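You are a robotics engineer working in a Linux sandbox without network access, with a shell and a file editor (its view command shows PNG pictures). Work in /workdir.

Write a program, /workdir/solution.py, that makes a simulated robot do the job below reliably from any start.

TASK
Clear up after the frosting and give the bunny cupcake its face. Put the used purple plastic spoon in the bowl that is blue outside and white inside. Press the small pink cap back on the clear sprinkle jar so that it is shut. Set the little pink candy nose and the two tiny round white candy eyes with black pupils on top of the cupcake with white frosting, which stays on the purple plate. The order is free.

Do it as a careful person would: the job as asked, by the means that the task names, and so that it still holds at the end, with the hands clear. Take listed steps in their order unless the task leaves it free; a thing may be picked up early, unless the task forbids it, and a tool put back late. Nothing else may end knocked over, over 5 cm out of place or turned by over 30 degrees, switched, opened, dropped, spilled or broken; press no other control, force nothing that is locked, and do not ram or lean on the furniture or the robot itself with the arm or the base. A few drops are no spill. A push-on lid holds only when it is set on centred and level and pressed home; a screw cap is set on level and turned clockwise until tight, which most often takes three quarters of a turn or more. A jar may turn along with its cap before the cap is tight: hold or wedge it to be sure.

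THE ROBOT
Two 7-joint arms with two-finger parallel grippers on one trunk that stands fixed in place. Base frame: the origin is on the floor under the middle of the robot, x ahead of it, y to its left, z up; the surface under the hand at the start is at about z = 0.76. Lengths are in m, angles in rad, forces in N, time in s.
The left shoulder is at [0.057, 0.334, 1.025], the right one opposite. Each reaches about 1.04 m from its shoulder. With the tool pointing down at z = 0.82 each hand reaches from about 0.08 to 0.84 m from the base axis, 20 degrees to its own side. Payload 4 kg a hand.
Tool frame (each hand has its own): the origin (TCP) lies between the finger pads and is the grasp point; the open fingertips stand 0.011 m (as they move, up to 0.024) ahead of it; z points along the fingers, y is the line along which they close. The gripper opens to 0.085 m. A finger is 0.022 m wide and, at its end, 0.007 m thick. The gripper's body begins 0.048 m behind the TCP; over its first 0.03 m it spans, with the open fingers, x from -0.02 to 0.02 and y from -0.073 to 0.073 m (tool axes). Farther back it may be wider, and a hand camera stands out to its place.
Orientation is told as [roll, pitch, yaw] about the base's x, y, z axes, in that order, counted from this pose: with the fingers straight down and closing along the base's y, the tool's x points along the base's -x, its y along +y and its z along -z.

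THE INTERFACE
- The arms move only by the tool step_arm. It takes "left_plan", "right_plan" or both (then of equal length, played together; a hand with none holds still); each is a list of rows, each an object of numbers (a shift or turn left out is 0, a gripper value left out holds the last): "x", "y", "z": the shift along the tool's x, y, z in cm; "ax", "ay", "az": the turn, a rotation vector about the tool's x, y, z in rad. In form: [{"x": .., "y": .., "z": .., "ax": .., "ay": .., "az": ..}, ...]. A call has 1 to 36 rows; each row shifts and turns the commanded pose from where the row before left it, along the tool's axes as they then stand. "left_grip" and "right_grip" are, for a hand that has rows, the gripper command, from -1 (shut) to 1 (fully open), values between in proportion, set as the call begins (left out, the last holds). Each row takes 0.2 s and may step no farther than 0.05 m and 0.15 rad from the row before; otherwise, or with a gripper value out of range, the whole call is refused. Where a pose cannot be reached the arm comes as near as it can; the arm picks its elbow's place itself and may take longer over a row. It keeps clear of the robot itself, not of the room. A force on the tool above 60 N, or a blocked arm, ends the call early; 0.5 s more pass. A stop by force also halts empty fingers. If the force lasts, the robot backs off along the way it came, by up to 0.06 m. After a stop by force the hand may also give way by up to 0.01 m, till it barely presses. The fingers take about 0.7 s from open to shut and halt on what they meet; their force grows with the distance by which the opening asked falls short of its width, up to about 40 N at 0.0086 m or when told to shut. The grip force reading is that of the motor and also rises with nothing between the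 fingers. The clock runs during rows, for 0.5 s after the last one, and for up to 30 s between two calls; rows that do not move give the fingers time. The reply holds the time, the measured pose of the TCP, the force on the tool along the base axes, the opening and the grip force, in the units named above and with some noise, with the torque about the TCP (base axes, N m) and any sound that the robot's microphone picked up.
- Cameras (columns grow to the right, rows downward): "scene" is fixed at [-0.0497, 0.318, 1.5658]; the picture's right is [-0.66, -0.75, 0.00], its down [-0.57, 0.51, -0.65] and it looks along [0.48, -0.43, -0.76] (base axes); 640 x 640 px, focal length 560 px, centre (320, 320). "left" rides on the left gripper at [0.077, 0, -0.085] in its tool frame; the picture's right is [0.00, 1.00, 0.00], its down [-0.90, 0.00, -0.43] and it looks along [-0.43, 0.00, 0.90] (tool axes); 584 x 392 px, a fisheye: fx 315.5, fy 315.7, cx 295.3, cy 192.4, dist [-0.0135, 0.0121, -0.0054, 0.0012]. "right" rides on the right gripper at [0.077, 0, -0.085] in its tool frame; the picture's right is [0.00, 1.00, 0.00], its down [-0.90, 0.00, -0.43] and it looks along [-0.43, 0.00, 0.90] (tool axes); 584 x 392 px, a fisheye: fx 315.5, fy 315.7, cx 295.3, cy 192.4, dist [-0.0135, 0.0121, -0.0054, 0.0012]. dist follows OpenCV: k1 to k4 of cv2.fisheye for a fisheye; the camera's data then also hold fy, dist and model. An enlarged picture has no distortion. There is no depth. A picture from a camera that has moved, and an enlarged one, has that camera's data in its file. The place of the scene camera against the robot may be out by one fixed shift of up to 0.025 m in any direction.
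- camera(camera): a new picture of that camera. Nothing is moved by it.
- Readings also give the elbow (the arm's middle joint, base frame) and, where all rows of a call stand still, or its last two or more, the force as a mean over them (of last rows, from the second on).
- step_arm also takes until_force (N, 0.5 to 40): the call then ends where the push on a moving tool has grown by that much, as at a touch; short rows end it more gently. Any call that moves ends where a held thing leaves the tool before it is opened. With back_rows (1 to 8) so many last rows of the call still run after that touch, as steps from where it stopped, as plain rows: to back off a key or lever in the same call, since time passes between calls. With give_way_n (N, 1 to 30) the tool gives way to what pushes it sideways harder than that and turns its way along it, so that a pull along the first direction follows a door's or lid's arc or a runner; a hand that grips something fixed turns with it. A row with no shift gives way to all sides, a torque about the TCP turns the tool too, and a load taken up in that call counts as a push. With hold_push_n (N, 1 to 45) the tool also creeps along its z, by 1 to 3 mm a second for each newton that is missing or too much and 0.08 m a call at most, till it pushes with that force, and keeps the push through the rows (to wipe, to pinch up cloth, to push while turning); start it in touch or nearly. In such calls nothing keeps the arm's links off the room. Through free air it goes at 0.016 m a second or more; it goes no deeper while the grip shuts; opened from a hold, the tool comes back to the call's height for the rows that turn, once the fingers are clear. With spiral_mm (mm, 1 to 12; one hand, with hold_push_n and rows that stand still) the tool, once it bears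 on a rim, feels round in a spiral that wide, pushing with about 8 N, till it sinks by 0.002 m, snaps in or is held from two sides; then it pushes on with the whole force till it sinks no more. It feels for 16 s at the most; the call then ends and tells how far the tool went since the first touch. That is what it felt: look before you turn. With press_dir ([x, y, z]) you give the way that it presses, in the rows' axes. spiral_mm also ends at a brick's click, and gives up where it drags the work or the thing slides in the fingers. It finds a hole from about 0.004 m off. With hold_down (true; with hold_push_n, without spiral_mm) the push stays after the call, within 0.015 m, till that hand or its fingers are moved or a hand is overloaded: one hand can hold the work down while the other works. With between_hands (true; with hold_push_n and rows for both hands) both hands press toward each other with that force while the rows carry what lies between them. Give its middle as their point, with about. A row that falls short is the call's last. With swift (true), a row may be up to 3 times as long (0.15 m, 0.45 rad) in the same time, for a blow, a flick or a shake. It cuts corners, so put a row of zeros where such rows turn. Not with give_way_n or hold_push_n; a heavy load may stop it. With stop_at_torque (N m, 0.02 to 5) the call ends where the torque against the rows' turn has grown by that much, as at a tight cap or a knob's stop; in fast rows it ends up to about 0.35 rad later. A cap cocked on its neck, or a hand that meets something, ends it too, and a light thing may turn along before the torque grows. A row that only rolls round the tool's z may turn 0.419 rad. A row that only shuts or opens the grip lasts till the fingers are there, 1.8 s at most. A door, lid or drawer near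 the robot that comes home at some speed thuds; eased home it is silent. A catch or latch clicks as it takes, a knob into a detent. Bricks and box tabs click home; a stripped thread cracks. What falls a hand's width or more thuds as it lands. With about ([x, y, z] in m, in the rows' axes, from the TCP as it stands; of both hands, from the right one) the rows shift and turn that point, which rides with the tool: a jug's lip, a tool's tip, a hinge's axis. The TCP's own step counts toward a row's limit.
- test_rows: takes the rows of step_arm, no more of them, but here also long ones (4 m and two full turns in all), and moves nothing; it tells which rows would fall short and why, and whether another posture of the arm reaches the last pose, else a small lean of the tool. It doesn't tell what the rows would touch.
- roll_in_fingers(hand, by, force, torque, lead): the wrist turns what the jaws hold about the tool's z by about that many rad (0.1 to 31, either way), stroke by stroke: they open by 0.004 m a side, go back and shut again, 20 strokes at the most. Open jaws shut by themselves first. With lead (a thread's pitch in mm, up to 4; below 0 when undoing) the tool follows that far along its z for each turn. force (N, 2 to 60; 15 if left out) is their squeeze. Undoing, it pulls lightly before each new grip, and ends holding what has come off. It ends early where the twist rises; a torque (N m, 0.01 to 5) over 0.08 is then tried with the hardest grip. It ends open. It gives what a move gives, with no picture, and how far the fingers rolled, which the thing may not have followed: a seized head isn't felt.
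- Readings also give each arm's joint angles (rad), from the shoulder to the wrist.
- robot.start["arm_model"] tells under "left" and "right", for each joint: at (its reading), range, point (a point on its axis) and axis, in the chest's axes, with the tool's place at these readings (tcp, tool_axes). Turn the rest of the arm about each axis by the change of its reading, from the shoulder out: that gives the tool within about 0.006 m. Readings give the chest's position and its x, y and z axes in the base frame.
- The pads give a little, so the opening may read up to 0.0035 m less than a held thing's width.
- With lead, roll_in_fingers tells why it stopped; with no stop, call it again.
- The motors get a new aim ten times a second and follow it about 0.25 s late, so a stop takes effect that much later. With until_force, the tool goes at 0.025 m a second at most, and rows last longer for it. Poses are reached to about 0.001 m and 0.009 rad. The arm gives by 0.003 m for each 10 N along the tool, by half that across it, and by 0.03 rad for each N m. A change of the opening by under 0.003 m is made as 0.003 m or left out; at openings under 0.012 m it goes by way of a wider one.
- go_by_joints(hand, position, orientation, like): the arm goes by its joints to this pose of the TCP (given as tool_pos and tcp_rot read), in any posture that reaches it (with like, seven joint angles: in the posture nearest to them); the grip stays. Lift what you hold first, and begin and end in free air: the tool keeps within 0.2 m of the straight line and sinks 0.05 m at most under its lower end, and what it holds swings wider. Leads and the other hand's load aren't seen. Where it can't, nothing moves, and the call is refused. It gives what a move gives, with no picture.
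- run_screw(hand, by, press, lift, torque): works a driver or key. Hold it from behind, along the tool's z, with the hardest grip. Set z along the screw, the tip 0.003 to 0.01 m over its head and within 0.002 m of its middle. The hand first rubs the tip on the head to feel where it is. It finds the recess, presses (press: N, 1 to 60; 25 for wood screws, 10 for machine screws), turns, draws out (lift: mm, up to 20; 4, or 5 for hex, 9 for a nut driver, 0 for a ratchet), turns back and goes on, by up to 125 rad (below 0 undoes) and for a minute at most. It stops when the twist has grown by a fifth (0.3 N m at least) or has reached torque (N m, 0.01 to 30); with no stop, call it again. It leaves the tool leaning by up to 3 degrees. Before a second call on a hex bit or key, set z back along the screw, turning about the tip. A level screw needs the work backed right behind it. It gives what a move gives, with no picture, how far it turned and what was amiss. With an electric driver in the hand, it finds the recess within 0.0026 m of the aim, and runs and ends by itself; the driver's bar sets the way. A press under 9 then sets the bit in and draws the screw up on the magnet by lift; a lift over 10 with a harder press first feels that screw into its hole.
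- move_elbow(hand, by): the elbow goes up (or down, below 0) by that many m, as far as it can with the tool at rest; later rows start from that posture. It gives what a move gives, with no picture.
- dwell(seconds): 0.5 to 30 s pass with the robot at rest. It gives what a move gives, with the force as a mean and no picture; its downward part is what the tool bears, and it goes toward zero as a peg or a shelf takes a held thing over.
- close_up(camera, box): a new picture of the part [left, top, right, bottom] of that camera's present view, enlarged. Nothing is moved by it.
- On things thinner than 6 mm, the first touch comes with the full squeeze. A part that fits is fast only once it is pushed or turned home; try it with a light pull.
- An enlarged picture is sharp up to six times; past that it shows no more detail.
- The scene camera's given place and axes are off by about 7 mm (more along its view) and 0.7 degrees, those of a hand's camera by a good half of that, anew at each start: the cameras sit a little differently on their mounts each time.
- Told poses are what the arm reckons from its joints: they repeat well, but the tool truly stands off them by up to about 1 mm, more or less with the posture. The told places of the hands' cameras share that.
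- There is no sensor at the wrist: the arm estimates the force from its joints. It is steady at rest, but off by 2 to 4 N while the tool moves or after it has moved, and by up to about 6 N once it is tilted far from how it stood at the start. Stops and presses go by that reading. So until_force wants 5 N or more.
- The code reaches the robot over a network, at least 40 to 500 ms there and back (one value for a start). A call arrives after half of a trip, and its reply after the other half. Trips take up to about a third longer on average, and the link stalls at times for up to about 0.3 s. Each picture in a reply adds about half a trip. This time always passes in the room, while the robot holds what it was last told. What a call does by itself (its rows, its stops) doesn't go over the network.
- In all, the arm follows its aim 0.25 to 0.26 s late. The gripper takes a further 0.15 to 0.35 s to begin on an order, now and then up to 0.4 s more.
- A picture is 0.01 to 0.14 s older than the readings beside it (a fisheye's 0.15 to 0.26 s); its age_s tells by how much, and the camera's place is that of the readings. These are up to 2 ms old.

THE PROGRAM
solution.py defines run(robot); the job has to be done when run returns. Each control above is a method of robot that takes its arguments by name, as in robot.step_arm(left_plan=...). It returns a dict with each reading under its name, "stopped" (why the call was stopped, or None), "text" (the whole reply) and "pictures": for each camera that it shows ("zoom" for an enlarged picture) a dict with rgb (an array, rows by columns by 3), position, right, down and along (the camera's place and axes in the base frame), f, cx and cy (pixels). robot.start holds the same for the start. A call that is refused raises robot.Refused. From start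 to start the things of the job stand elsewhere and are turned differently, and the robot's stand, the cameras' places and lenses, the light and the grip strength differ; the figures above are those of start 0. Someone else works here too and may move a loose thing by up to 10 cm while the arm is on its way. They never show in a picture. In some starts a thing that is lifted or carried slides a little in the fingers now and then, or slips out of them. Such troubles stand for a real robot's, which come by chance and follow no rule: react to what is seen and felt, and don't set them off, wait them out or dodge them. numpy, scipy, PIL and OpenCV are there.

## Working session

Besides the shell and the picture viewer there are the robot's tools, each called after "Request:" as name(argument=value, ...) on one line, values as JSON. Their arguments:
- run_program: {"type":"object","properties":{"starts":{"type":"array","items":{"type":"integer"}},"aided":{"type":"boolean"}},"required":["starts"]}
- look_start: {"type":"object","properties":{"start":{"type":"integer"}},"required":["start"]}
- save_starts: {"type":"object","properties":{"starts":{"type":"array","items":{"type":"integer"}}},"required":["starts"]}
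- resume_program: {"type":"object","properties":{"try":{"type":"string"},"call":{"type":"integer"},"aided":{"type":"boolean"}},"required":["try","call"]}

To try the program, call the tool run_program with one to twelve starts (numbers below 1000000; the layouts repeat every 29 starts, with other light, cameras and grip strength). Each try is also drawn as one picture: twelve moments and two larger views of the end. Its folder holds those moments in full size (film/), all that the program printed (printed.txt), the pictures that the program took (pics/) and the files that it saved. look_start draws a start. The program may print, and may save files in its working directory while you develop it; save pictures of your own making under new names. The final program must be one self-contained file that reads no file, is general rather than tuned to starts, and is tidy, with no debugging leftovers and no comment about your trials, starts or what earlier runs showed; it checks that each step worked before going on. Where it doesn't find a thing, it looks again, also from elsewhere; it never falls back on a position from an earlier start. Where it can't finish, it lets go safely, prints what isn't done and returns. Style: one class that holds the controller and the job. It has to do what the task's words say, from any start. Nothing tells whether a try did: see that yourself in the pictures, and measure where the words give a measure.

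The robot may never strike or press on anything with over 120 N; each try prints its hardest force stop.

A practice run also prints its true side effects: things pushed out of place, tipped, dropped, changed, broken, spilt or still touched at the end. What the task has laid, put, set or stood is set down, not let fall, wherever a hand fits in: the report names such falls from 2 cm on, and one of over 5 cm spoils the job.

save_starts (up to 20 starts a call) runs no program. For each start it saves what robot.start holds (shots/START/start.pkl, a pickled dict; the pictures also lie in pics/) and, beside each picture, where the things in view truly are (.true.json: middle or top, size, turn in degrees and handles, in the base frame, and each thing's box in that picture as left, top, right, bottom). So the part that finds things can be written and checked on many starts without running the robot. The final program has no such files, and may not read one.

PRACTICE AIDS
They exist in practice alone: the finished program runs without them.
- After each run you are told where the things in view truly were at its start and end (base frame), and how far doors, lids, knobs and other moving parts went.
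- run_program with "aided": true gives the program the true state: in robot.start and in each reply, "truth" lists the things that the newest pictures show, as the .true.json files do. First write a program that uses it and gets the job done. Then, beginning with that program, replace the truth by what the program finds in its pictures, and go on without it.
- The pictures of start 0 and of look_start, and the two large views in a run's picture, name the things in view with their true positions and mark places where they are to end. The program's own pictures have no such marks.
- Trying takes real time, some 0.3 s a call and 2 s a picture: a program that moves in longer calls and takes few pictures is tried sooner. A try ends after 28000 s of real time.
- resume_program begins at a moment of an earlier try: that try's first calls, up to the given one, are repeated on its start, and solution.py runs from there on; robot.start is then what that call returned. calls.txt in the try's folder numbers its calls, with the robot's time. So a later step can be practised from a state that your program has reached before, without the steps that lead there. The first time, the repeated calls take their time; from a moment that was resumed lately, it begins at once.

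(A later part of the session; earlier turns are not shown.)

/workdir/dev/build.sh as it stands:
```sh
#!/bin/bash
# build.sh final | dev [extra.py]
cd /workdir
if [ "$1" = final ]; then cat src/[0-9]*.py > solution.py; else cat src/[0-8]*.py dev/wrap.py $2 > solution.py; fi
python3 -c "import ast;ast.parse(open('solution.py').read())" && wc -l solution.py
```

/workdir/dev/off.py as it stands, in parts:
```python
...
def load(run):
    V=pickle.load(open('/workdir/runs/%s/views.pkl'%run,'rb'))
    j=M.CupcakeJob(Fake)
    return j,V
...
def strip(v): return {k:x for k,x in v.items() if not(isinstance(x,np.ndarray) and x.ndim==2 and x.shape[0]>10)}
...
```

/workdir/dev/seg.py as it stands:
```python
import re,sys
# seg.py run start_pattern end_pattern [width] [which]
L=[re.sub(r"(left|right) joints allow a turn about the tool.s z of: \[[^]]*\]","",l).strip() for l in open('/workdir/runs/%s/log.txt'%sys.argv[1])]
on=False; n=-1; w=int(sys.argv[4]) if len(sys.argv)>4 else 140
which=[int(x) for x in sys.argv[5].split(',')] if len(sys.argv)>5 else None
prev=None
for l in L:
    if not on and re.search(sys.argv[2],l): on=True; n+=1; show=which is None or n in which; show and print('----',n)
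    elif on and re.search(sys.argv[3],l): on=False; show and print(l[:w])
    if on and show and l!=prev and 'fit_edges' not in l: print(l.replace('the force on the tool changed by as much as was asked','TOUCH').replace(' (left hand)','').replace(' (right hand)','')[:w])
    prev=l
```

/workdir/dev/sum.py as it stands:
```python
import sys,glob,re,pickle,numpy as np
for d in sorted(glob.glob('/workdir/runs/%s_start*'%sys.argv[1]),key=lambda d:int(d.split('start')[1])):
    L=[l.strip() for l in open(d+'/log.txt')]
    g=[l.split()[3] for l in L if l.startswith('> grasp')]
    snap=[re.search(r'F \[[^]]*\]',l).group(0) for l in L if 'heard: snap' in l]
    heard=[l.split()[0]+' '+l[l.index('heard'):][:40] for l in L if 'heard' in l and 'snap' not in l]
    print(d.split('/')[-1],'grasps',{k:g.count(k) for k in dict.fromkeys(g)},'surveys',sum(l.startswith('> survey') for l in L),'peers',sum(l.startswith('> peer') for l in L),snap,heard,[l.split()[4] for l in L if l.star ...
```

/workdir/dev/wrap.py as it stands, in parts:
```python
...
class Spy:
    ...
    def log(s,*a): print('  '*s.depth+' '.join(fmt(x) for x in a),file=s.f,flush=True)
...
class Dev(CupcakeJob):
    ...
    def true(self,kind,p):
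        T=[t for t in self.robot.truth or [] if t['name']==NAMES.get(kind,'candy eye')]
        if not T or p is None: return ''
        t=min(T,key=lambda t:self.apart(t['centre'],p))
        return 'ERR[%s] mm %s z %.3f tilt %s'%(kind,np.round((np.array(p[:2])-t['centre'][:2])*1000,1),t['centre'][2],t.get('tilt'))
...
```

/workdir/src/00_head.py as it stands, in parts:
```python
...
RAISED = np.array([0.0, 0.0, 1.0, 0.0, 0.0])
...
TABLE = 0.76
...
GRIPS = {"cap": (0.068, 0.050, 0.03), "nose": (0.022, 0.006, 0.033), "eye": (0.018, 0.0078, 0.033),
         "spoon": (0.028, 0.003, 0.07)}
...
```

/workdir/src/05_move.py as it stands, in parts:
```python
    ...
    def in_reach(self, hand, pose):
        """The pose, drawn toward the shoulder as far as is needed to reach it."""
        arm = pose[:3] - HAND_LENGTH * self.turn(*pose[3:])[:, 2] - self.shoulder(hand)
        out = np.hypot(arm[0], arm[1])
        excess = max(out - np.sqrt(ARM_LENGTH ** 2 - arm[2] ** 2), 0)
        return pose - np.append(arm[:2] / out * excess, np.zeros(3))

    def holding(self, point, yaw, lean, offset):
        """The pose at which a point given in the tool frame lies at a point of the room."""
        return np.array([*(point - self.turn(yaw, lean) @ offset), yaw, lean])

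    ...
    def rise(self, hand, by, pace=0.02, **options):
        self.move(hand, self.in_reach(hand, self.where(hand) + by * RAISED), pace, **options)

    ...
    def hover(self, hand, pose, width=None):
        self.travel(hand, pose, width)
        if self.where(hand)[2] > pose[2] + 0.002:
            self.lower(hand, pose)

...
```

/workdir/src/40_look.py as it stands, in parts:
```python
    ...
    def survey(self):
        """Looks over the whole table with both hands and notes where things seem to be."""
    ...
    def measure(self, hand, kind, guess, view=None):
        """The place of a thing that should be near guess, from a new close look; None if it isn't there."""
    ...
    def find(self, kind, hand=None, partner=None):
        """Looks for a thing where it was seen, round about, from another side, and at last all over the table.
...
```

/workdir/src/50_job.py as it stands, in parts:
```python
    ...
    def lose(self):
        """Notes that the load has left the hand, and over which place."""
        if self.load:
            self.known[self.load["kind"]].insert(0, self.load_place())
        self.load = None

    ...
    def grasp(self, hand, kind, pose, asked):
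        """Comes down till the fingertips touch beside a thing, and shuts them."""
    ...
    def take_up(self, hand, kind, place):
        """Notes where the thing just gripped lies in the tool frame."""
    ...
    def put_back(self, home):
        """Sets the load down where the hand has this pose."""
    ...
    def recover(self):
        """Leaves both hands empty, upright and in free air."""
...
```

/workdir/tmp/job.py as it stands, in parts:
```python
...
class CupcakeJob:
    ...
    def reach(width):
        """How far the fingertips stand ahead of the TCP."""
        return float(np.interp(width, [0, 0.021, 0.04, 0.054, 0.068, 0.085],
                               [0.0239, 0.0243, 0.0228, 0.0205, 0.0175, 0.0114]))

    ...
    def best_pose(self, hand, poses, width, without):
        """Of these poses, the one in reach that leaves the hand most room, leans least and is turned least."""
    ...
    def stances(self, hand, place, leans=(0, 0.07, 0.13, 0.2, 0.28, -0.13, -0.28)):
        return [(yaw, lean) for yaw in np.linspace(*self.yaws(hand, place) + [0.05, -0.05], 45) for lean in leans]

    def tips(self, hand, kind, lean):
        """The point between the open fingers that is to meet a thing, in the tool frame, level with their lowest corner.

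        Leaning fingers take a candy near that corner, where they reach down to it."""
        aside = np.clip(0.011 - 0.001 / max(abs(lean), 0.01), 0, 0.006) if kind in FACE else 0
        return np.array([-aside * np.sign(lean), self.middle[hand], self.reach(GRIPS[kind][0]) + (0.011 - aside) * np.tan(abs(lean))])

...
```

Request:
run_program(starts=[58,59,60,61,62,63,64,65,66,67,68,69], aided=true)

```text
start 58: the program ran to its end; ended at 279 s after 148 calls; force stops 0; side effects: none; picture: runs/029_start58/film.png
truly, at the start (base frame, m): plastic spoon middle [0.295, -0.181, 0.766], turned 63.0 degrees; cereal bowl middle [0.518, -0.15, 0.794], turned 90.0 degrees; sprinkle jar middle [0.346, 0.171, 0.812], turned -173.0 degrees; candy nose middle [0.575, 0.167, 0.762], turned 112.0 degrees; frosted cupcake middle [0.355, 0.019, 0.789]; candy eye middle [0.474, 0.249, 0.762], turned -170.0 degrees; candy eye middle [0.541, 0.056, 0.762], turned -127.0 degrees; golden syrup bottle flip lid middle [0.57, 0.5, 0.931], turned to -0.0 degrees (shut 0.0, open 150.0); sugar bunny ear middle [0.395, -0.039, 0.765], turned 114.0 degrees; sugar bunny ear middle [0.407, -0.012, 0.765], turned 98.0 degrees; golden syrup bottle middle [0.57, 0.5, 0.843], turned 110.0 degrees; liquorice whisker middle [0.331, -0.043, 0.764], turned 150.0 degrees; plastic plate middle [0.353, 0.0, 0.77], turned 93.0 degrees; jar cap middle [0.38, 0.24, 0.765], turned 90.0 degrees; liquorice whisker middle [0.319, -0.018, 0.764], turned 120.0 degrees; plastic spoon middle [0.413, 0.475, 0.766], turned -174.0 degrees
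truly, at the end (base frame, m): plastic spoon middle [0.524, -0.176, 0.808], turned 107.0 degrees; cereal bowl middle [0.518, -0.15, 0.794], turned 90.0 degrees; sprinkle jar middle [0.35, 0.173, 0.812], turned -174.0 degrees; candy nose middle [0.378, 0.019, 0.811], turned 111.0 degrees; frosted cupcake middle [0.355, 0.019, 0.789]; candy eye middle [0.361, 0.003, 0.812], turned -86.0 degrees; candy eye middle [0.362, 0.034, 0.812], turned 174.0 degrees; plastic spoon middle [0.413, 0.475, 0.766], turned -174.0 degrees; turntable platter middle [0.615, -0.43, 0.823], turned to 0.0 degrees (shut 0.0, open 360.0); cooling rack middle [0.45, 0.69, 0.769], turned 180.0 degrees; jar cap middle [0.35, 0.173, 0.861], turned 89.0 degrees; cake turntable middle [0.615, -0.43, 0.786], turned 90.0 degrees; ramekin middle [0.675, 0.445, 0.783], turned 90.0 degrees
truly, parts that move: golden syrup bottle flip lid turns from 0 (shut) to 150 (open) degrees: -0 at the start, -0 to -0 on the way, -0 at the end; turntable platter turns from 0 (shut) to 360 (open) degrees: 0 at the start, 0 to 0 on the way, 0 at the end

start 59: the program ran to its end; ended at 312 s after 162 calls; force stops 0; side effects: none; picture: runs/029_start59/film.png
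truly, at the start (base frame, m): plastic spoon middle [0.522, -0.38, 0.766], turned 8.0 degrees; cereal bowl middle [0.562, -0.25, 0.794], turned 90.0 degrees; sprinkle jar middle [0.408, 0.055, 0.812], turned -70.0 degrees; candy nose middle [0.593, 0.152, 0.762], turned 168.0 degrees; frosted cupcake middle [0.399, -0.081, 0.789]; candy eye middle [0.712, 0.178, 0.762], turned 156.0 degrees; candy eye middle [0.642, 0.044, 0.762], turned 102.0 degrees; jar cap middle [0.43, 0.14, 0.765], turned 90.0 degrees; golden syrup bottle flip lid middle [0.62, 0.4, 0.931], turned to -0.0 degrees (shut 0.0, open 150.0); liquorice whisker middle [0.375, -0.143, 0.764], turned 150.0 degrees; sugar bunny ear middle [0.439, -0.139, 0.765], turned 114.0 degrees; liquorice whisker middle [0.363, -0.118, 0.764], turned 120.0 degrees; plastic plate middle [0.397, -0.1, 0.77], turned 93.0 degrees; sugar bunny ear middle [0.451, -0.112, 0.765], turned 98.0 degrees; plastic spoon middle [0.457, 0.375, 0.766], turned -174.0 degrees; golden syrup bottle middle [0.62, 0.4, 0.843], turned 110.0 degrees
truly, at the end (base frame, m): plastic spoon middle [0.556, -0.224, 0.808], turned -77.0 degrees; cereal bowl middle [0.562, -0.25, 0.794], turned 90.0 degrees; sprinkle jar middle [0.412, 0.051, 0.812], turned -69.0 degrees; candy nose middle [0.423, -0.08, 0.81], turned 162.0 degrees; frosted cupcake middle [0.399, -0.081, 0.789]; candy eye middle [0.404, -0.096, 0.812], turned -138.0 degrees; candy eye middle [0.404, -0.066, 0.812], turned 126.0 degrees; plastic spoon middle [0.457, 0.375, 0.766], turned -174.0 degrees; cooling rack middle [0.5, 0.59, 0.769], turned 180.0 degrees; turntable platter middle [0.665, -0.53, 0.823], turned to 0.0 degrees (shut 0.0, open 360.0); cake turntable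 middle [0.665, -0.53, 0.786], turned 90.0 degrees; liquorice whisker middle [0.375, -0.143, 0.764], turned 150.0 degrees; sugar bunny ear middle [0.439, -0.139, 0.765], turned 114.0 degrees
truly, parts that move: golden syrup bottle flip lid turns from 0 (shut) to 150 (open) degrees: -0 at the start, -0 to -0 on the way, -0 at the end; turntable platter turns from 0 (shut) to 360 (open) degrees: 0 at the start, 0 to 0 on the way, 0 at the end
At the eye: the eye has been moved

start 60: the program ran to its end; ended at 314 s after 152 calls; force stops 0; side effects: none; picture: runs/029_start60/film.png
truly, at the start (base frame, m): plastic spoon middle [0.396, -0.376, 0.766], turned -75.0 degrees; cereal bowl middle [0.56, -0.25, 0.794], turned 90.0 degrees; sprinkle jar middle [0.394, 0.26, 0.812], turned -150.0 degrees; candy nose middle [0.374, -0.217, 0.762], turned 90.0 degrees; frosted cupcake middle [0.397, -0.081, 0.789]; jar cap middle [0.43, 0.14, 0.765], turned 90.0 degrees; sugar bunny ear middle [0.437, -0.139, 0.765], turned 114.0 degrees; sugar bunny ear middle [0.449, -0.112, 0.765], turned 98.0 degrees; liquorice whisker middle [0.373, -0.143, 0.764], turned 150.0 degrees; plastic plate middle [0.395, -0.1, 0.77], turned 93.0 degrees; liquorice whisker middle [0.361, -0.118, 0.764], turned 120.0 degrees; liquorice whisker middle [0.34, -0.094, 0.764], turned 90.0 degrees; golden syrup bottle flip lid middle [0.62, 0.4, 0.931], turned to -0.0 degrees (shut 0.0, open 150.0); turntable platter middle [0.665, -0.53, 0.823], turned to 0.0 degrees (shut 0.0, open 360.0); plastic plate middle [0.74, -0.24, 0.77], turned 86.0 degrees; sugar bunny ear middle [0.743, -0.278, 0.765], turned -100.0 degrees
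truly, at the end (base frame, m): plastic spoon middle [0.552, -0.223, 0.806], turned -79.0 degrees; cereal bowl middle [0.56, -0.25, 0.794], turned 90.0 degrees; sprinkle jar middle [0.394, 0.256, 0.812], turned -150.0 degrees; candy nose middle [0.417, -0.081, 0.811], turned 92.0 degrees; frosted cupcake middle [0.397, -0.081, 0.789]; candy eye middle [0.403, -0.096, 0.812], turned -63.0 degrees; candy eye middle [0.404, -0.066, 0.812], turned 128.0 degrees; plain cupcake in a blue case middle [0.39, 0.555, 0.801]; jar cap middle [0.394, 0.256, 0.861], turned 94.0 degrees; golden syrup bottle flip lid middle [0.62, 0.4, 0.931], turned to -0.0 degrees (shut 0.0, open 150.0); plastic spoon middle [0.455, 0.375, 0.766], turned -174.0 degrees; cooling rack middle [0.5, 0.59, 0.769], turned -180.0 degrees; golden syrup bottle middle [0.62, 0.4, 0.843], turned 110.0 degrees; turntable platter middle [0.665, -0.53, 0.823], turned to 0.0 degrees (shut 0.0, open 360.0); cake turntable middle [0.665, -0.53, 0.786], turned 90.0 degrees; liquorice whisker middle [0.373, -0.143, 0.764], turned 150.0 degrees
truly, parts that move: golden syrup bottle flip lid turns from 0 (shut) to 150 (open) degrees: -0 at the start, -0 to -0 on the way, -0 at the end; turntable platter turns from 0 (shut) to 360 (open) degrees: 0 at the start, 0 to 0 on the way, 0 at the end

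start 61: the program ran to its end; ended at 334 s after 148 calls; force stops 0; side effects: none; picture: runs/029_start61/film.png
truly, at the start (base frame, m): plastic spoon middle [0.466, -0.508, 0.766], turned -103.0 degrees; cereal bowl middle [0.565, -0.293, 0.794], turned 90.0 degrees; sprinkle jar middle [0.356, 0.061, 0.812], turned 21.0 degrees; candy nose middle [0.724, -0.061, 0.762], turned -2.0 degrees; frosted cupcake middle [0.402, -0.124, 0.789]; jar cap middle [0.48, 0.14, 0.765], turned 90.0 degrees; plastic spoon middle [0.46, 0.332, 0.766], turned -174.0 degrees; liquorice whisker middle [0.378, -0.186, 0.764], turned 150.0 degrees; sugar bunny ear middle [0.442, -0.182, 0.765], turned 114.0 degrees; plastic plate middle [0.4, -0.143, 0.77], turned 93.0 degrees; liquorice whisker middle [0.366, -0.161, 0.764], turned 120.0 degrees; golden syrup bottle flip lid middle [0.67, 0.4, 0.931], turned to -0.0 degrees (shut 0.0, open 150.0); sugar bunny ear middle [0.454, -0.155, 0.765], turned 98.0 degrees; golden syrup bottle middle [0.67, 0.4, 0.843], turned 110.0 degrees
truly, at the end (base frame, m): plastic spoon middle [0.572, -0.266, 0.807], turned -107.0 degrees; cereal bowl middle [0.565, -0.293, 0.794], turned 90.0 degrees; sprinkle jar middle [0.356, 0.058, 0.812], turned 22.0 degrees; candy nose middle [0.425, -0.124, 0.811], turned 2.0 degrees; frosted cupcake middle [0.402, -0.124, 0.789]; candy eye middle [0.407, -0.109, 0.812], turned -12.0 degrees; candy eye middle [0.407, -0.14, 0.813], turned 150.0 degrees; plain cupcake in a blue case middle [0.44, 0.554, 0.801]; plastic spoon middle [0.46, 0.332, 0.766], turned -174.0 degrees; plain cupcake in a pink case middle [0.55, 0.63, 0.801]; cooling rack middle [0.55, 0.59, 0.769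], turned 180.0 degrees; golden syrup bottle middle [0.67, 0.4, 0.843], turned 110.0 degrees; liquorice whisker middle [0.378, -0.186, 0.764], turned 150.0 degrees; sugar bunny ear middle [0.442, -0.182, 0.765], turned 114.0 degrees; turntable platter middle [0.715, -0.53, 0.823], turned to 0.0 degrees (shut 0.0, open 360.0); liquorice whisker middle [0.366, -0.161, 0.764], turned 120.0 degrees
truly, parts that move: golden syrup bottle flip lid turns from 0 (shut) to 150 (open) degrees: -0 at the start, -0 to -0 on the way, -0 at the end; turntable platter turns from 0 (shut) to 360 (open) degrees: 0 at the start, 0 to 0 on the way, 0 at the end

start 62: the program ran to its end; ended at 408 s after 178 calls; force stops 0; side effects: none; picture: runs/029_start62/film.png
truly, at the start (base frame, m): plastic spoon middle [0.353, -0.277, 0.766], turned -125.0 degrees; cereal bowl middle [0.544, -0.2, 0.794], turned 90.0 degrees; sprinkle jar middle [0.648, 0.265, 0.812], turned -85.0 degrees; candy nose middle [0.614, 0.208, 0.762], turned 3.0 degrees; frosted cupcake middle [0.381, -0.031, 0.789]; candy eye middle [0.576, 0.244, 0.762], turned -142.0 degrees; candy eye middle [0.657, 0.119, 0.762], turned -160.0 degrees; golden syrup bottle flip lid middle [0.57, 0.45, 0.931], turned to -0.0 degrees (shut 0.0, open 150.0); golden syrup bottle middle [0.57, 0.45, 0.843], turned 110.0 degrees; jar cap middle [0.38, 0.19, 0.765], turned 90.0 degrees; sugar bunny ear middle [0.421, -0.089, 0.765], turned 114.0 degrees; sugar bunny ear middle [0.433, -0.062, 0.765], turned 98.0 degrees; liquorice whisker middle [0.357, -0.093, 0.764], turned 150.0 degrees; plastic spoon middle [0.439, 0.425, 0.766], turned -174.0 degrees; plastic plate middle [0.379, -0.05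, 0.77], turned 93.0 degrees; liquorice whisker middle [0.345, -0.068, 0.764], turned 120.0 degrees
truly, at the end (base frame, m): plastic spoon middle [0.558, -0.178, 0.808], turned -125.0 degrees; cereal bowl middle [0.544, -0.2, 0.794], turned 90.0 degrees; sprinkle jar middle [0.648, 0.261, 0.812], turned -86.0 degrees; candy nose middle [0.404, -0.033, 0.811], turned 7.0 degrees; frosted cupcake middle [0.381, -0.031, 0.789]; candy eye middle [0.388, -0.014, 0.812], turned -61.0 degrees; candy eye middle [0.385, -0.048, 0.813], turned 171.0 degrees; plastic spoon middle [0.439, 0.425, 0.766], turned -174.0 degrees; turntable platter middle [0.615, -0.48, 0.823], turned to 0.0 degrees (shut 0.0, open 360.0); cake turntable middle [0.615, -0.48, 0.786], turned 90.0 degrees; jar cap middle [0.648, 0.261, 0.861], turned 90.0 degrees
truly, parts that move: golden syrup bottle flip lid turns from 0 (shut) to 150 (open) degrees: -0 at the start, -0 to -0 on the way, -0 at the end; turntable platter turns from 0 (shut) to 360 (open) degrees: 0 at the start, 0 to 0 on the way, 0 at the end
At the eye: the eye stays on the table

start 63: the program ran to its end; ended at 266 s after 143 calls; force stops 0; side effects: none; picture: runs/029_start63/film.png
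truly, at the start (base frame, m): plastic spoon middle [0.487, -0.32, 0.766], turned 39.0 degrees; cereal bowl middle [0.489, -0.153, 0.794], turned -98.0 degrees; sprinkle jar middle [0.469, 0.398, 0.812], turned 113.0 degrees; candy nose middle [0.58, 0.053, 0.762], turned 8.0 degrees; frosted cupcake middle [0.352, 0.063, 0.789]; candy eye middle [0.476, 0.183, 0.762], turned -87.0 degrees; golden syrup bottle flip lid middle [0.62, 0.5, 0.931], turned to -0.0 degrees (shut 0.0, open 150.0); jar cap middle [0.43, 0.24, 0.765], turned 90.0 degrees; golden syrup bottle middle [0.62, 0.5, 0.843], turned 110.0 degrees; sugar bunny ear middle [0.392, 0.005, 0.765], turned 114.0 degrees; liquorice whisker middle [0.328, 0.001, 0.764], turned 150.0 degrees; sugar bunny ear middle [0.404, 0.032, 0.765], turned 98.0 degrees; plastic plate middle [0.35, 0.044, 0.77], turned 93.0 degrees; plastic spoon middle [0.41, 0.519, 0.766], turned -174.0 degrees; liquorice whisker middle [0.295, 0.05, 0.764], turned 90.0 degrees; ramekin middle [0.725, 0.445, 0.783], turned 90.0 degrees
truly, at the end (base frame, m): plastic spoon middle [0.497, -0.18, 0.807], turned 107.0 degrees; cereal bowl middle [0.489, -0.153, 0.794], turned -98.0 degrees; sprinkle jar middle [0.469, 0.402, 0.812], turned 114.0 degrees; candy nose middle [0.375, 0.061, 0.811], turned 24.0 degrees; frosted cupcake middle [0.352, 0.063, 0.789]; candy eye middle [0.359, 0.079, 0.812], turned -24.0 degrees; candy eye middle [0.356, 0.045, 0.813], turned -28.0 degrees; jar cap middle [0.469, 0.402, 0.861], turned 90.0 degrees; plastic spoon middle [0.41, 0.519, 0.766], turned -174.0 degrees; golden syrup bottle flip lid middle [0.62, 0.5, 0.931], turned to -0.0 degrees (shut 0.0, open 150.0); plain cupcake in a blue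 case middle [0.39, 0.654, 0.801]; golden syrup bottle middle [0.62, 0.5, 0.843], turned 110.0 degrees; cooling rack middle [0.5, 0.69, 0.769], turned 180.0 degrees; turntable platter middle [0.665, -0.43, 0.823], turned to 0.0 degrees (shut 0.0, open 360.0); plain cupcake in a yellow case middle [0.61, 0.651, 0.802]; cake turntable middle [0.665, -0.43, 0.786], turned 90.0 degrees
truly, parts that move: golden syrup bottle flip lid turns from 0 (shut) to 150 (open) degrees: -0 at the start, -0 to -0 on the way, -0 at the end; turntable platter turns from 0 (shut) to 360 (open) degrees: 0 at the start, 0 to 0 on the way, 0 at the end

start 64: the program ran to its end; ended at 331 s after 157 calls; force stops 0; side effects: none; picture: runs/029_start64/film.png
truly, at the start (base frame, m): plastic spoon middle [0.381, -0.454, 0.766], turned -122.0 degrees; cereal bowl middle [0.515, -0.276, 0.794], turned 90.0 degrees; sprinkle jar middle [0.615, 0.217, 0.812], turned -84.0 degrees; candy nose middle [0.488, -0.096, 0.762], turned -45.0 degrees; frosted cupcake middle [0.352, -0.107, 0.789]; candy eye middle [0.531, 0.031, 0.762], turned 10.0 degrees; sugar bunny ear middle [0.392, -0.165, 0.765], turned 114.0 degrees; sugar bunny ear middle [0.404, -0.138, 0.765], turned 98.0 degrees; jar cap middle [0.43, 0.19, 0.765], turned 90.0 degrees; plastic plate middle [0.35, -0.126, 0.77], turned 93.0 degrees; liquorice whisker middle [0.328, -0.169, 0.764], turned 150.0 degrees; liquorice whisker middle [0.316, -0.144, 0.764], turned 120.0 degrees; plastic plate middle [0.695, -0.266, 0.77], turned 86.0 degrees; sugar bunny ear middle [0.698, -0.304, 0.765], turned -100.0 degrees; liquorice whisker middle [0.296, -0.12, 0.764], turned 90.0 degrees; turntable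 platter middle [0.665, -0.48, 0.823], turned to 0.0 degrees (shut 0.0, open 360.0)
truly, at the end (base frame, m): plastic spoon middle [0.529, -0.252, 0.807], turned -122.0 degrees; cereal bowl middle [0.515, -0.276, 0.794], turned 90.0 degrees; sprinkle jar middle [0.615, 0.214, 0.812], turned -85.0 degrees; candy nose middle [0.376, -0.108, 0.811], turned -50.0 degrees; frosted cupcake middle [0.352, -0.107, 0.789]; candy eye middle [0.357, -0.124, 0.813], turned 68.0 degrees; candy eye middle [0.358, -0.091, 0.812], turned -37.0 degrees; plastic spoon middle [0.41, 0.349, 0.766], turned -174.0 degrees; golden syrup bottle middle [0.62, 0.45, 0.843], turned 110.0 degrees; cooling rack middle [0.5, 0.64, 0.769], turned -180.0 degrees; plain cupcake in a pink case middle [0.499, 0.68, 0.801]; plain cupcake in a yellow case middle [0.609, 0.601, 0.802]; turntable platter middle [0.665, -0.48, 0.823], turned to 0.0 degrees (shut 0.0, open 360.0); cake turntable middle [0.665, -0.48, 0.786], turned 90.0 degrees; jar cap middle [0.615, 0.214, 0.861], turned 93.0 degrees; liquorice whisker middle [0.328, -0.169, 0.764], turned 150.0 degrees
truly, parts that move: turntable platter turns from 0 (shut) to 360 (open) degrees: 0 at the start, 0 to 0 on the way, 0 at the end; golden syrup bottle flip lid turns from 0 (shut) to 150 (open) degrees: -0 at the start, -0 to -0 on the way, -0 at the end
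At the nose: the nose has been moved

start 65: the program ran to its end; ended at 298 s after 142 calls; force stops 0; side effects: none; picture: runs/029_start65/film.png
truly, at the start (base frame, m): plastic spoon middle [0.408, -0.302, 0.766], turned 22.0 degrees; cereal bowl middle [0.515, -0.124, 0.794], turned 90.0 degrees; sprinkle jar middle [0.726, 0.337, 0.812], turned 66.0 degrees; candy nose middle [0.53, 0.106, 0.762], turned 101.0 degrees; frosted cupcake middle [0.352, 0.045, 0.789]; candy eye middle [0.353, 0.228, 0.762], turned 113.0 degrees; sugar bunny ear middle [0.392, -0.013, 0.765], turned 114.0 degrees; sugar bunny ear middle [0.404, 0.014, 0.765], turned 98.0 degrees; liquorice whisker middle [0.328, -0.017, 0.764], turned 150.0 degrees; plastic plate middle [0.35, 0.026, 0.77], turned 93.0 degrees; liquorice whisker middle [0.316, 0.008, 0.764], turned 120.0 degrees; liquorice whisker middle [0.295, 0.032, 0.764], turned 90.0 degrees; jar cap middle [0.43, 0.24, 0.765], turned 90.0 degrees; plastic plate middle [0.695, -0.114, 0.77], turned 86.0 degrees; sugar bunny ear middle [0.698, -0.152, 0.765], turned -100.0 degrees; golden syrup bottle flip lid middle [0.62, 0.5, 0.931], turned to -0.0 degrees (shut 0.0, open 150.0)
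truly, at the end (base frame, m): plastic spoon middle [0.502, -0.101, 0.808], turned -61.0 degrees; cereal bowl middle [0.515, -0.124, 0.794], turned 90.0 degrees; sprinkle jar middle [0.726, 0.333, 0.812], turned 66.0 degrees; candy nose middle [0.374, 0.043, 0.811], turned 106.0 degrees; frosted cupcake middle [0.352, 0.045, 0.789]; candy eye middle [0.359, 0.061, 0.812], turned 174.0 degrees; candy eye middle [0.356, 0.028, 0.813], turned 139.0 degrees; plastic spoon middle [0.41, 0.501, 0.766], turned -174.0 degrees; golden syrup bottle flip lid middle [0.62, 0.5, 0.931], turned to -0.0 degrees (shut 0.0, open 150.0); plain cupcake in a blue case middle [0.39, 0.654, 0.801]; golden syrup bottle middle [0.62, 0.5, 0.843], turned 110.0 degrees; cooling rack middle [0.5, 0.69, 0.769], turned 180.0 degrees; plain cupcake in a pink case middle [0.5, 0.73, 0.801]; turntable platter middle [0.665, -0.43, 0.823], turned to 0.0 degrees (shut 0.0, open 360.0); plain cupcake in a yellow case middle [0.61, 0.651, 0.802]; cake turntable middle [0.665, -0.43, 0.786], turned 90.0 degrees
truly, parts that move: golden syrup bottle flip lid turns from 0 (shut) to 150 (open) degrees: -0 at the start, -0 to -0 on the way, -0 at the end; turntable platter turns from 0 (shut) to 360 (open) degrees: 0 at the start, 0 to 0 on the way, 0 at the end

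start 66: the program ran to its end; ended at 293 s after 152 calls; force stops 0; side effects: none; picture: runs/029_start66/film.png
truly, at the start (base frame, m): plastic spoon middle [0.43, -0.424, 0.766], turned 28.0 degrees; cereal bowl middle [0.515, -0.208, 0.794], turned 90.0 degrees; sprinkle jar middle [0.544, 0.303, 0.812], turned 164.0 degrees; candy nose middle [0.514, 0.147, 0.762], turned -90.0 degrees; frosted cupcake middle [0.352, -0.039, 0.789]; golden syrup bottle flip lid middle [0.62, 0.4, 0.931], turned to -0.0 degrees (shut 0.0, open 150.0); golden syrup bottle middle [0.62, 0.4, 0.843], turned 110.0 degrees; jar cap middle [0.43, 0.14, 0.765], turned 90.0 degrees; sugar bunny ear middle [0.392, -0.097, 0.765], turned 114.0 degrees; sugar bunny ear middle [0.404, -0.07, 0.765], turned 98.0 degrees; plastic plate middle [0.35, -0.058, 0.77], turned 93.0 degrees; liquorice whisker middle [0.328, -0.101, 0.764], turned 150.0 degrees; liquorice whisker middle [0.316, -0.076, 0.764], turned 120.0 degrees; plastic spoon middle [0.41, 0.417, 0.766], turned -174.0 degrees; liquorice whisker middle [0.295, -0.052, 0.764], turned 90.0 degrees; ramekin middle [0.725, 0.345, 0.783], turned 90.0 degrees
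truly, at the end (base frame, m): plastic spoon middle [0.52, -0.234, 0.808], turned 100.0 degrees; cereal bowl middle [0.515, -0.208, 0.794], turned 90.0 degrees; sprinkle jar middle [0.545, 0.298, 0.812], turned 165.0 degrees; candy nose middle [0.375, -0.039, 0.811], turned -92.0 degrees; frosted cupcake middle [0.352, -0.039, 0.789]; candy eye middle [0.359, -0.023, 0.812], turned 65.0 degrees; candy eye middle [0.357, -0.055, 0.812], turned 115.0 degrees; plastic spoon middle [0.41, 0.417, 0.766], turned -174.0 degrees; golden syrup bottle flip lid middle [0.62, 0.4, 0.931], turned to -0.0 degrees (shut 0.0, open 150.0); jar cap middle [0.545, 0.298, 0.861], turned 106.0 degrees; plain cupcake in a pink case middle [0.499, 0.63, 0.801]; cooling rack middle [0.5, 0.59, 0.769], turned -180.0 degrees; golden syrup bottle middle [0.62, 0.4, 0.843], turned 110.0 degrees; plain cupcake in a yellow case middle [0.609, 0.551, 0.802]; turntable platter middle [0.665, -0.53, 0.823], turned to 0.0 degrees (shut 0.0, open 360.0); cake turntable middle [0.665, -0.53, 0.786], turned 90.0 degrees
truly, parts that move: golden syrup bottle flip lid turns from 0 (shut) to 150 (open) degrees: -0 at the start, -0 to -0 on the way, -0 at the end; turntable platter turns from 0 (shut) to 360 (open) degrees: 0 at the start, 0 to 0 on the way, 0 at the end

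start 67: the program ran to its end; ended at 370 s after 185 calls; force stops 0; side effects: none; picture: runs/029_start67/film.png
truly, at the start (base frame, m): plastic spoon middle [0.39, -0.275, 0.766], turned 161.0 degrees; cereal bowl middle [0.631, -0.2, 0.794], turned 90.0 degrees; sprinkle jar middle [0.523, 0.275, 0.812], turned 93.0 degrees; candy nose middle [0.65, 0.084, 0.762], turned 62.0 degrees; frosted cupcake middle [0.468, -0.031, 0.789]; candy eye middle [0.738, 0.276, 0.762], turned 116.0 degrees; golden syrup bottle flip lid middle [0.67, 0.45, 0.931], turned to -0.0 degrees (shut 0.0, open 150.0); jar cap middle [0.48, 0.19, 0.765], turned 90.0 degrees; plastic spoon middle [0.526, 0.425, 0.766], turned -174.0 degrees; golden syrup bottle middle [0.67, 0.45, 0.843], turned 110.0 degrees; liquorice whisker middle [0.444, -0.093, 0.764], turned 150.0 degrees; liquorice whisker middle [0.432, -0.068, 0.764], turned 120.0 degrees; sugar bunny ear middle [0.508, -0.089, 0.765], turned 114.0 degrees; plastic plate middle [0.466, -0.05, 0.77], turned 93.0 degrees; sugar bunny ear middle [0.52, -0.062, 0.765], turned 98.0 degrees; plain cupcake in a blue case middle [0.44, 0.605, 0.801]
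truly, at the end (base frame, m): plastic spoon middle [0.657, -0.206, 0.808], turned 164.0 degrees; cereal bowl middle [0.631, -0.2, 0.794], turned 90.0 degrees; sprinkle jar middle [0.524, 0.272, 0.812], turned 93.0 degrees; candy nose middle [0.492, -0.032, 0.81], turned 58.0 degrees; frosted cupcake middle [0.468, -0.031, 0.789]; candy eye middle [0.472, -0.048, 0.813], turned 121.0 degrees; candy eye middle [0.474, -0.015, 0.812], turned 68.0 degrees; plain cupcake in a blue case middle [0.44, 0.605, 0.801]; jar cap middle [0.524, 0.272, 0.861], turned 90.0 degrees; plastic spoon middle [0.526, 0.425, 0.766], turned -174.0 degrees; cooling rack middle [0.55, 0.64, 0.769], turned -180.0 degrees; golden syrup bottle middle [0.67, 0.45, 0.843], turned 110.0 degrees; plain cupcake in a yellow case middle [0.659, 0.601, 0.802]; turntable platter middle [0.715, -0.48, 0.823], turned to 0.0 degrees (shut 0.0, open 360.0); cake turntable middle [0.715, -0.48, 0.786], turned 90.0 degrees
truly, parts that move: golden syrup bottle flip lid turns from 0 (shut) to 150 (open) degrees: -0 at the start, -0 to -0 on the way, -0 at the end; turntable platter turns from 0 (shut) to 360 (open) degrees: 0 at the start, 0 to 0 on the way, 0 at the end
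At the nose: the nose is not between the fingers

start 68: the program ran to its end; ended at 334 s after 171 calls; force stops 0; side effects: none; picture: runs/029_start68/film.png
truly, at the start (base frame, m): plastic spoon middle [0.337, -0.48, 0.766], turned 9.0 degrees; cereal bowl middle [0.391, -0.308, 0.794], turned -71.0 degrees; sprinkle jar middle [0.615, 0.179, 0.812], turned -54.0 degrees; candy nose middle [0.6, 0.094, 0.762], turned -16.0 degrees; frosted cupcake middle [0.302, -0.042, 0.789]; jar cap middle [0.38, 0.24, 0.765], turned 90.0 degrees; golden syrup bottle flip lid middle [0.57, 0.5, 0.931], turned to -0.0 degrees (shut 0.0, open 150.0); sponge middle [0.685, -0.016, 0.776]; golden syrup bottle middle [0.57, 0.5, 0.843], turned 110.0 degrees; plastic spoon middle [0.36, 0.414, 0.766], turned -174.0 degrees; sugar bunny ear middle [0.342, -0.1, 0.765], turned 114.0 degrees; sugar bunny ear middle [0.354, -0.073, 0.765], turned 98.0 degrees; ramekin middle [0.675, 0.445, 0.783], turned 90.0 degrees; liquorice whisker middle [0.278, -0.104, 0.764], turned 150.0 degrees; plastic plate middle [0.3, -0.061, 0.77], turned 93.0 degrees; frosting tub middle [0.85, 0.2, 0.806], turned 90.0 degrees
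truly, at the end (base frame, m): plastic spoon middle [0.391, -0.334, 0.807], turned 89.0 degrees; cereal bowl middle [0.391, -0.308, 0.794], turned -71.0 degrees; sprinkle jar middle [0.616, 0.176, 0.812], turned -56.0 degrees; candy nose middle [0.325, -0.043, 0.811], turned -13.0 degrees; frosted cupcake middle [0.302, -0.042, 0.789]; candy eye middle [0.307, -0.059, 0.813], turned -26.0 degrees; candy eye middle [0.308, -0.025, 0.812], turned -56.0 degrees; golden syrup bottle flip lid middle [0.57, 0.5, 0.931], turned to -0.0 degrees (shut 0.0, open 150.0); plastic spoon middle [0.36, 0.414, 0.766], turned -174.0 degrees; golden syrup bottle middle [0.57, 0.5, 0.843], turned 110.0 degrees; plain cupcake in a blue case middle [0.339, 0.655, 0.801]; turntable platter middle [0.615, -0.43, 0.823], turned to 0.0 degrees (shut 0.0, open 360.0); cooling rack middle [0.45, 0.69, 0.769], turned -180.0 degrees; plain cupcake in a yellow case middle [0.559, 0.651, 0.802]; plain cupcake in a pink case middle [0.449, 0.73, 0.801]; cake turntable middle [0.615, -0.43, 0.786], turned 90.0 degrees
truly, parts that move: golden syrup bottle flip lid turns from 0 (shut) to 150 (open) degrees: -0 at the start, -0 to -0 on the way, -0 at the end; turntable platter turns from 0 (shut) to 360 (open) degrees: 0 at the start, 0 to 0 on the way, 0 at the end
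At the nose: the nose has been moved

start 69: the program ran to its end; ended at 302 s after 142 calls; force stops 0; side effects: none; picture: runs/029_start69/film.png
truly, at the start (base frame, m): plastic spoon middle [0.475, -0.588, 0.766], turned -163.0 degrees; cereal bowl middle [0.515, -0.329, 0.794], turned 90.0 degrees; sprinkle jar middle [0.544, 0.045, 0.812], turned -154.0 degrees; candy nose middle [0.63, -0.128, 0.762], turned 135.0 degrees; frosted cupcake middle [0.352, -0.16, 0.789]; candy eye middle [0.673, -0.011, 0.762], turned 46.0 degrees; candy eye middle [0.538, -0.128, 0.762], turned 83.0 degrees; turntable platter middle [0.665, -0.53, 0.823], turned to 0.0 degrees (shut 0.0, open 360.0); cake turntable middle [0.665, -0.53, 0.786], turned 90.0 degrees; sugar bunny ear middle [0.392, -0.218, 0.765], turned 114.0 degrees; sugar bunny ear middle [0.404, -0.191, 0.765], turned 98.0 degrees; liquorice whisker middle [0.328, -0.222, 0.764], turned 150.0 degrees; sugar bunny ear middle [0.698, -0.357, 0.765], turned -100.0 degrees; plastic plate middle [0.695, -0.319, 0.77], turned 86.0 degrees; plastic plate middle [0.35, -0.179, 0.77], turned 93.0 degrees; liquorice whisker middle [0.316, -0.197, 0.764], turned 120.0 degrees
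truly, at the end (base frame, m): plastic spoon middle [0.541, -0.32, 0.807], turned -163.0 degrees; cereal bowl middle [0.515, -0.329, 0.794], turned 90.0 degrees; sprinkle jar middle [0.544, 0.04, 0.812], turned -153.0 degrees; candy nose middle [0.374, -0.158, 0.811], turned 138.0 degrees; frosted cupcake middle [0.352, -0.16, 0.789]; candy eye middle [0.358, -0.176, 0.813], turned 60.0 degrees; candy eye middle [0.358, -0.143, 0.812], turned 31.0 degrees; plain cupcake in a blue case middle [0.39, 0.554, 0.801]; golden syrup bottle flip lid middle [0.62, 0.4, 0.931], turned to -0.0 degrees (shut 0.0, open 150.0); cooling rack middle [0.5, 0.59, 0.769], turned 180.0 degrees; plastic spoon middle [0.41, 0.296, 0.766], turned -174.0 degrees; golden syrup bottle middle [0.62, 0.4, 0.843], turned 110.0 degrees; plain cupcake in a yellow case middle [0.61, 0.551, 0.802]; turntable platter middle [0.665, -0.53, 0.823], turned to 0.0 degrees (shut 0.0, open 360.0); liquorice whisker middle [0.328, -0.222, 0.764], turned 150.0 degrees; sugar bunny ear middle [0.392, -0.218, 0.765], turned 114.0 degrees
truly, parts that move: turntable platter turns from 0 (shut) to 360 (open) degrees: 0 at the start, 0 to 0 on the way, 0 at the end; golden syrup bottle flip lid turns from 0 (shut) to 150 (open) degrees: -0 at the start, -0 to -0 on the way, -0 at the end
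```

```bash
cd /workdir/dev; python3 sum.py 029 | cut -c1-170; python3 seg.py 029_start62 '> pick left eye' '!! RuntimeError|> bring_over' 140 | grep -v -E 'candies|VIEW|> measure|> lose' | head -75
```

```text
029_start58 grasps {'cap': 1, 'nose': 1, 'eye': 3, 'spoon': 1} surveys 1 peers 12 ['F [-3.0, 1.5, 24.1]'] [] []
029_start59 grasps {'cap': 1, 'nose': 1, 'eye': 2, 'spoon': 1} surveys 1 peers 14 ['F [-4.7, 4.5, 24.0]'] [] []
029_start60 grasps {'cap': 1, 'nose': 1, 'eye': 3, 'spoon': 1} surveys 1 peers 12 ['F [-1.9, 1.5, 16.8]'] [] []
029_start61 grasps {'cap': 1, 'nose': 1, 'eye': 2, 'spoon': 1} surveys 1 peers 12 ['F [-0.4, 1.8, 16.8]'] [] []
029_start62 grasps {'cap': 1, 'nose': 1, 'eye': 6, 'spoon': 1} surveys 1 peers 13 ['F [-1.0, 1.1, 16.5]'] [] []
029_start63 grasps {'cap': 1, 'nose': 1, 'eye': 2, 'spoon': 1} surveys 1 peers 12 ['F [-1.7, -1.3, 24.0]'] [] []
029_start64 grasps {'cap': 1, 'nose': 1, 'eye': 2, 'spoon': 1} surveys 1 peers 15 ['F [-3.1, 0.6, 16.4]'] [] []
029_start65 grasps {'cap': 1, 'nose': 1, 'eye': 2, 'spoon': 1} surveys 1 peers 12 ['F [-1.0, -0.1, 15.4]'] [] []
029_start66 grasps {'cap': 1, 'nose': 1, 'eye': 2, 'spoon': 1} surveys 1 peers 12 ['F [-1.3, 0.8, 18.3]'] [] []
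029_start67 grasps {'cap': 1, 'nose': 2, 'eye': 3, 'spoon': 1} surveys 1 peers 19 ['F [-4.4, 0.8, 18.9]'] [] []
029_start68 grasps {'cap': 1, 'nose': 1, 'eye': 3, 'spoon': 1} surveys 1 peers 15 ['F [-3.7, 2.3, 19.5]'] [] []
029_start69 grasps {'cap': 1, 'nose': 1, 'eye': 2, 'spoon': 1} surveys 1 peers 12 ['F [-6.5, 2.9, 15.7]'] [] []
---- 0
> pick left eye [0.6570 0.1200 0.7620]
< best_pose [0.6576 0.1199 0.7842 1.3091 0.0000] cpu0.2
#85 l t195.9 n9 [0.6584 0.1204 0.8174] F [1.5, 0.0, 0.1] w 0.0196 g0.1
< measure [0.6568 0.1200 0.7620] ERR[eye] mm [-0.2  1. ] z 0.762 tilt 0 cpu0.2
> grasp left eye [0.6575 0.1198 0.7842 1.3091 0.0000] 0.0078
#87 l t198.3 n5 [0.6576 0.1198 0.7939] F [0.1, -0.7, 1.6] w 0.0196 g0.0
#88 l t200.0 n4 [0.6576 0.1196 0.7912] F [0.9, 0.2, 1.2] w 0.0196 g0.0
#89 l t203.3 n20 [0.6573 0.1196 0.7841] F [1.0, -0.2, 1.6] w 0.0179 g0.3 stopped in row 12: TOUCH; the commanded pose now l
#90 l t205.3 n4 [0.6573 0.1195 0.7844] F [1.3, -0.8, 1.1] w 0.0085 g0.2
#91 l t208.1 n10 [0.6573 0.1194 0.8173] F [0.8, 0.3, -2.3] w 0.0085 g0.3
< measure None  cpu0.2
> check_load
> bring_over left cupcake 0.0180
---- 1
> pick left eye [0.5760 0.2452 0.7620]
< best_pose [0.5755 0.2467 0.7863 2.3811 0.2800] cpu0.2
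#105 l t237.5 n19 [0.5759 0.2463 0.9063] F [1.1, -0.5, 0.1] w 0.0177 g0.1
#106 l t242.5 n21 [0.5750 0.2478 0.8199] F [0.6, -1.8, -0.4] w 0.0177 g0.1
< measure [0.5753 0.2443 0.7620] ERR[eye] mm [-0.7  0.3] z 0.762 tilt 0 cpu0.1
> grasp left eye [0.5748 0.2457 0.7863 2.3811 0.2800] 0.0078
#108 l t245.0 n5 [0.5746 0.2458 0.7962] F [-0.2, -0.6, -0.7] w 0.0177 g0.3
#109 l t246.6 n4 [0.5752 0.2459 0.7932] F [0.3, -0.4, 0.5] w 0.0177 g0.0
#110 l t249.6 n20 [0.5750 0.2456 0.7864] F [0.7, -1.6, -0.1] w 0.0177 g0.0 stopped in row 11: TOUCH; the commanded pose now l
#111 l t251.7 n4 [0.5752 0.2457 0.7864] F [1.4, -1.4, -0.5] w 0.0071 g0.1
#112 l t254.5 n10 [0.5747 0.2457 0.8188] F [1.3, 0.3, -2.3] w 0.0071 g0.0
< measure [0.5759 0.2447 0.7620] ERR[eye] mm [-0.1 -0.3] z 0.762 tilt 0 cpu0.2
> grasp left eye [0.5754 0.2461 0.7863 2.3811 0.2800] 0.0077
#114 l t257.1 n5 [0.5753 0.2460 0.7968] F [0.9, 0.9, -0.9] w 0.0179 g0.0
#115 l t258.7 n4 [0.5759 0.2462 0.7930] F [0.3, -0.4, 0.3] w 0.0179 g0.0
#116 l t261.5 n20 [0.5758 0.2460 0.7862] F [-0.2, -0.6, 1.9] w 0.0179 g0.1 stopped in row 10: TOUCH; the commanded pose now l
#117 l t263.5 n4 [0.5757 0.2460 0.7863] F [-0.3, -0.6, 1.5] w 0.0085 g0.0
#118 l t266.3 n10 [0.5755 0.2461 0.8193] F [0.2, 0.6, -2.3] w 0.0085 g0.0
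< measure [0.5756 0.2446 0.7620] ERR[eye] mm [-0.4 -0.4] z 0.762 tilt 0 cpu0.1
> grasp left eye [0.5751 0.2461 0.7863 2.3811 0.2800] 0.0076
#120 l t268.6 n5 [0.5754 0.2458 0.7957] F [0.5, -0.5, 0.3] w 0.0184 g0.1
#121 l t270.2 n4 [0.5754 0.2459 0.7940] F [0.4, 0.3, -0.2] w 0.0184 g0.0
#122 l t272.9 n20 [0.5750 0.2464 0.7863] F [-0.6, 0.5, 1.1] w 0.0184 g0.0 stopped in row 9: TOUCH; the commanded pose now li
#123 l t274.9 n4 [0.5750 0.2464 0.7863] F [-0.5, 0.6, 0.9] w 0.0085 g0.1
#124 l t277.7 n10 [0.5755 0.2461 0.8190] F [-0.6, -0.1, -3.0] w 0.0085 g0.1
< measure [0.5758 0.2446 0.7620] ERR[eye] mm [-0.2 -0.4] z 0.762 tilt 0 cpu0.2
> grasp left eye [0.5754 0.2460 0.7863 2.3811 0.2800] 0.0075
#126 l t280.2 n5 [0.5747 0.2461 0.7964] F [0.0, 0.5, -0.6] w 0.0184 g0.1
#127 l t281.8 n4 [0.5752 0.2457 0.7931] F [-0.4, -1.6, 0.2] w 0.0184 g0.1
#128 l t284.9 n20 [0.5753 0.2462 0.7863] F [0.7, 0.0, 0.7] w 0.0184 g0.1 stopped in row 11: TOUCH; the commanded pose now l
#129 l t286.9 n4 [0.5754 0.2462 0.7864] F [0.8, -0.1, 0.3] w 0.0069 g0.0
#130 l t289.8 n10 [0.5756 0.2456 0.8193] F [0.5, -0.2, -2.0] w 0.0069 g0.1
< measure [0.5763 0.2445 0.7620] ERR[eye] mm [-0.7 -0.5] z 0.762 tilt 0 cpu0.2
!! RuntimeError the eye stays on the table
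---- 2
> pick left eye [0.5768 0.2439 0.7620]
< best_pose [0.5773 0.2434 0.7842 0.7849 0.0000] cpu0.2
#137 l t308.5 n29 [0.5774 0.2430 0.9078] F [0.5, -0.2, 0.0] w 0.0173 g0.0
#138 l t313.7 n22 [0.5774 0.2428 0.8166] F [0.4, -0.1, 0.7] w 0.0168 g0.1
< measure [0.5770 0.2456 0.7620] ERR[eye] mm [0.  0.6] z 0.762 tilt 0 cpu0.2
> grasp left eye [0.5775 0.2451 0.7842 0.7849 0.0000] 0.0078
#140 l t316.0 n5 [0.5768 0.2449 0.7940] F [1.9, -0.1, 1.7] w 0.0168 g0.0
#141 l t317.6 n4 [0.5778 0.2457 0.7908] F [0.9, -0.1, 0.3] w 0.0168 g0.0
#142 l t320.8 n20 [0.5783 0.2453 0.7845] F [0.7, 0.5, 0.0] w 0.0173 g0.0 stopped in row 11: TOUCH; the commanded pose now l
#143 l t322.6 n4 [0.5782 0.2453 0.7846] F [0.6, 0.4, -0.3] w 0.0085 g0.1
#144 l t325.4 n10 [0.5774 0.2452 0.8171] F [0.9, -0.3, -2.5] w 0.0085 g0.6
< measure None  cpu0.2
> check_load
> bring_over left cupcake 0.0180
```

```bash
cd /workdir/dev; cat > t_lean.py <<'EOF'
import glob,re,collections,sys
R=collections.defaultdict(list)
for f in sorted(glob.glob('/workdir/runs/0[23]*/log.txt')):
    L=[l.strip() for l in open(f)]
    for i,l in enumerate(L):
        m=re.match(r'> grasp \w+ (eye|nose) \[(.*)\] ([\d.]+)',l)
        if not m: continue
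        lean=float(m.group(2).split()[4]); ok=None; g=[]
        for k in L[i+1:i+30]:
            if k.startswith('#') and ' g' in k: g.append(re.search(r' w ([\d.]+) g([\d.]+)',k).groups())
            if k.startswith('> bring_over'): ok=True;break
            if k.startswith(('> lose','!!')): ok=False;break
        R[m.group(1),lean,m.group(3)].append((ok,float(g[-1][1]) if g else -1))
for k in sorted(R): print(k,sum(o is True for o,_ in R[k]),'/',len(R[k]),'forces>3:',sorted(g for o,g in R[k] if g>3 and k[0]=='eye'))
EOF
python3 t_lean.py
```

```text
('eye', 0.0, '0.0076') 2 / 2 forces>3: []
('eye', 0.0, '0.0077') 17 / 19 forces>3: [3.1, 3.4]
('eye', 0.0, '0.0078') 50 / 69 forces>3: [3.3, 3.3, 3.3, 3.3, 3.6, 3.7, 3.9, 4.0]
('eye', 0.28, '0.0075') 0 / 1 forces>3: []
('eye', 0.28, '0.0076') 1 / 2 forces>3: []
('eye', 0.28, '0.0077') 0 / 2 forces>3: []
('eye', 0.28, '0.0078') 0 / 2 forces>3: []
('nose', -0.13, '0.0060') 1 / 1 forces>3: []
('nose', 0.0, '0.0060') 35 / 37 forces>3: []
```

```bash
cd /workdir/dev; cat > x_lean.py <<'EOF'

def MAIN(job):
    job.survey()
    for lean,aside in ((0.28,0.006),(0.28,0.0085),(0.13,0.0033),(0.13,0.007),(0.2,0.008),(0.28,0.0085),(0.13,0.007)):
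        job.tips=lambda hand,kind,lean,aside=aside: np.array([-aside*np.sign(lean),job.middle[hand],job.reach(GRIPS[kind][0])+(0.011-aside)*np.tan(abs(lean))])
        try:
            hand,place=job.find('eye',partner='cupcake')
            def pose_at(place,yaw,lean): return job.holding(np.append(place[:2],TABLE),yaw,lean,job.tips(hand,'eye',lean))
            pose=job.best_pose(hand,[pose_at(place,*s) for s in job.stances(hand,place,[lean])],0.018,(place,0.011))
            job.hover(hand,job.in_reach(hand,pose+0.033*RAISED),0.018)
            seen=job.measure(hand,'eye',place); out=[]
            for k in range(6):
                place=seen
                if place is None: break
                job.grasp(hand,'eye',pose_at(place,*pose[3:]),0.0078-0.0002*k); g=job.state[hand+'_grasp_force']
                job.take_up(hand,'eye',place); job.rise(hand,0.033,pace=0.005)
                seen=job.measure(hand,'eye',place); out.append('%.1f/%.1f'%(g,job.state[hand+'_grasp_force']))
                if seen is None:
                    out.append('gone; '+job.true('eye',place)); job.put_back(job.load['home']); break
                job.lose()
            print(lean,aside,'over' if job.overturned else '',*out)
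        except RuntimeError as e:
            print(lean,aside,e); job.recover()
EOF
./build.sh dev dev/x_lean.py
```

```text
1360 solution.py
```

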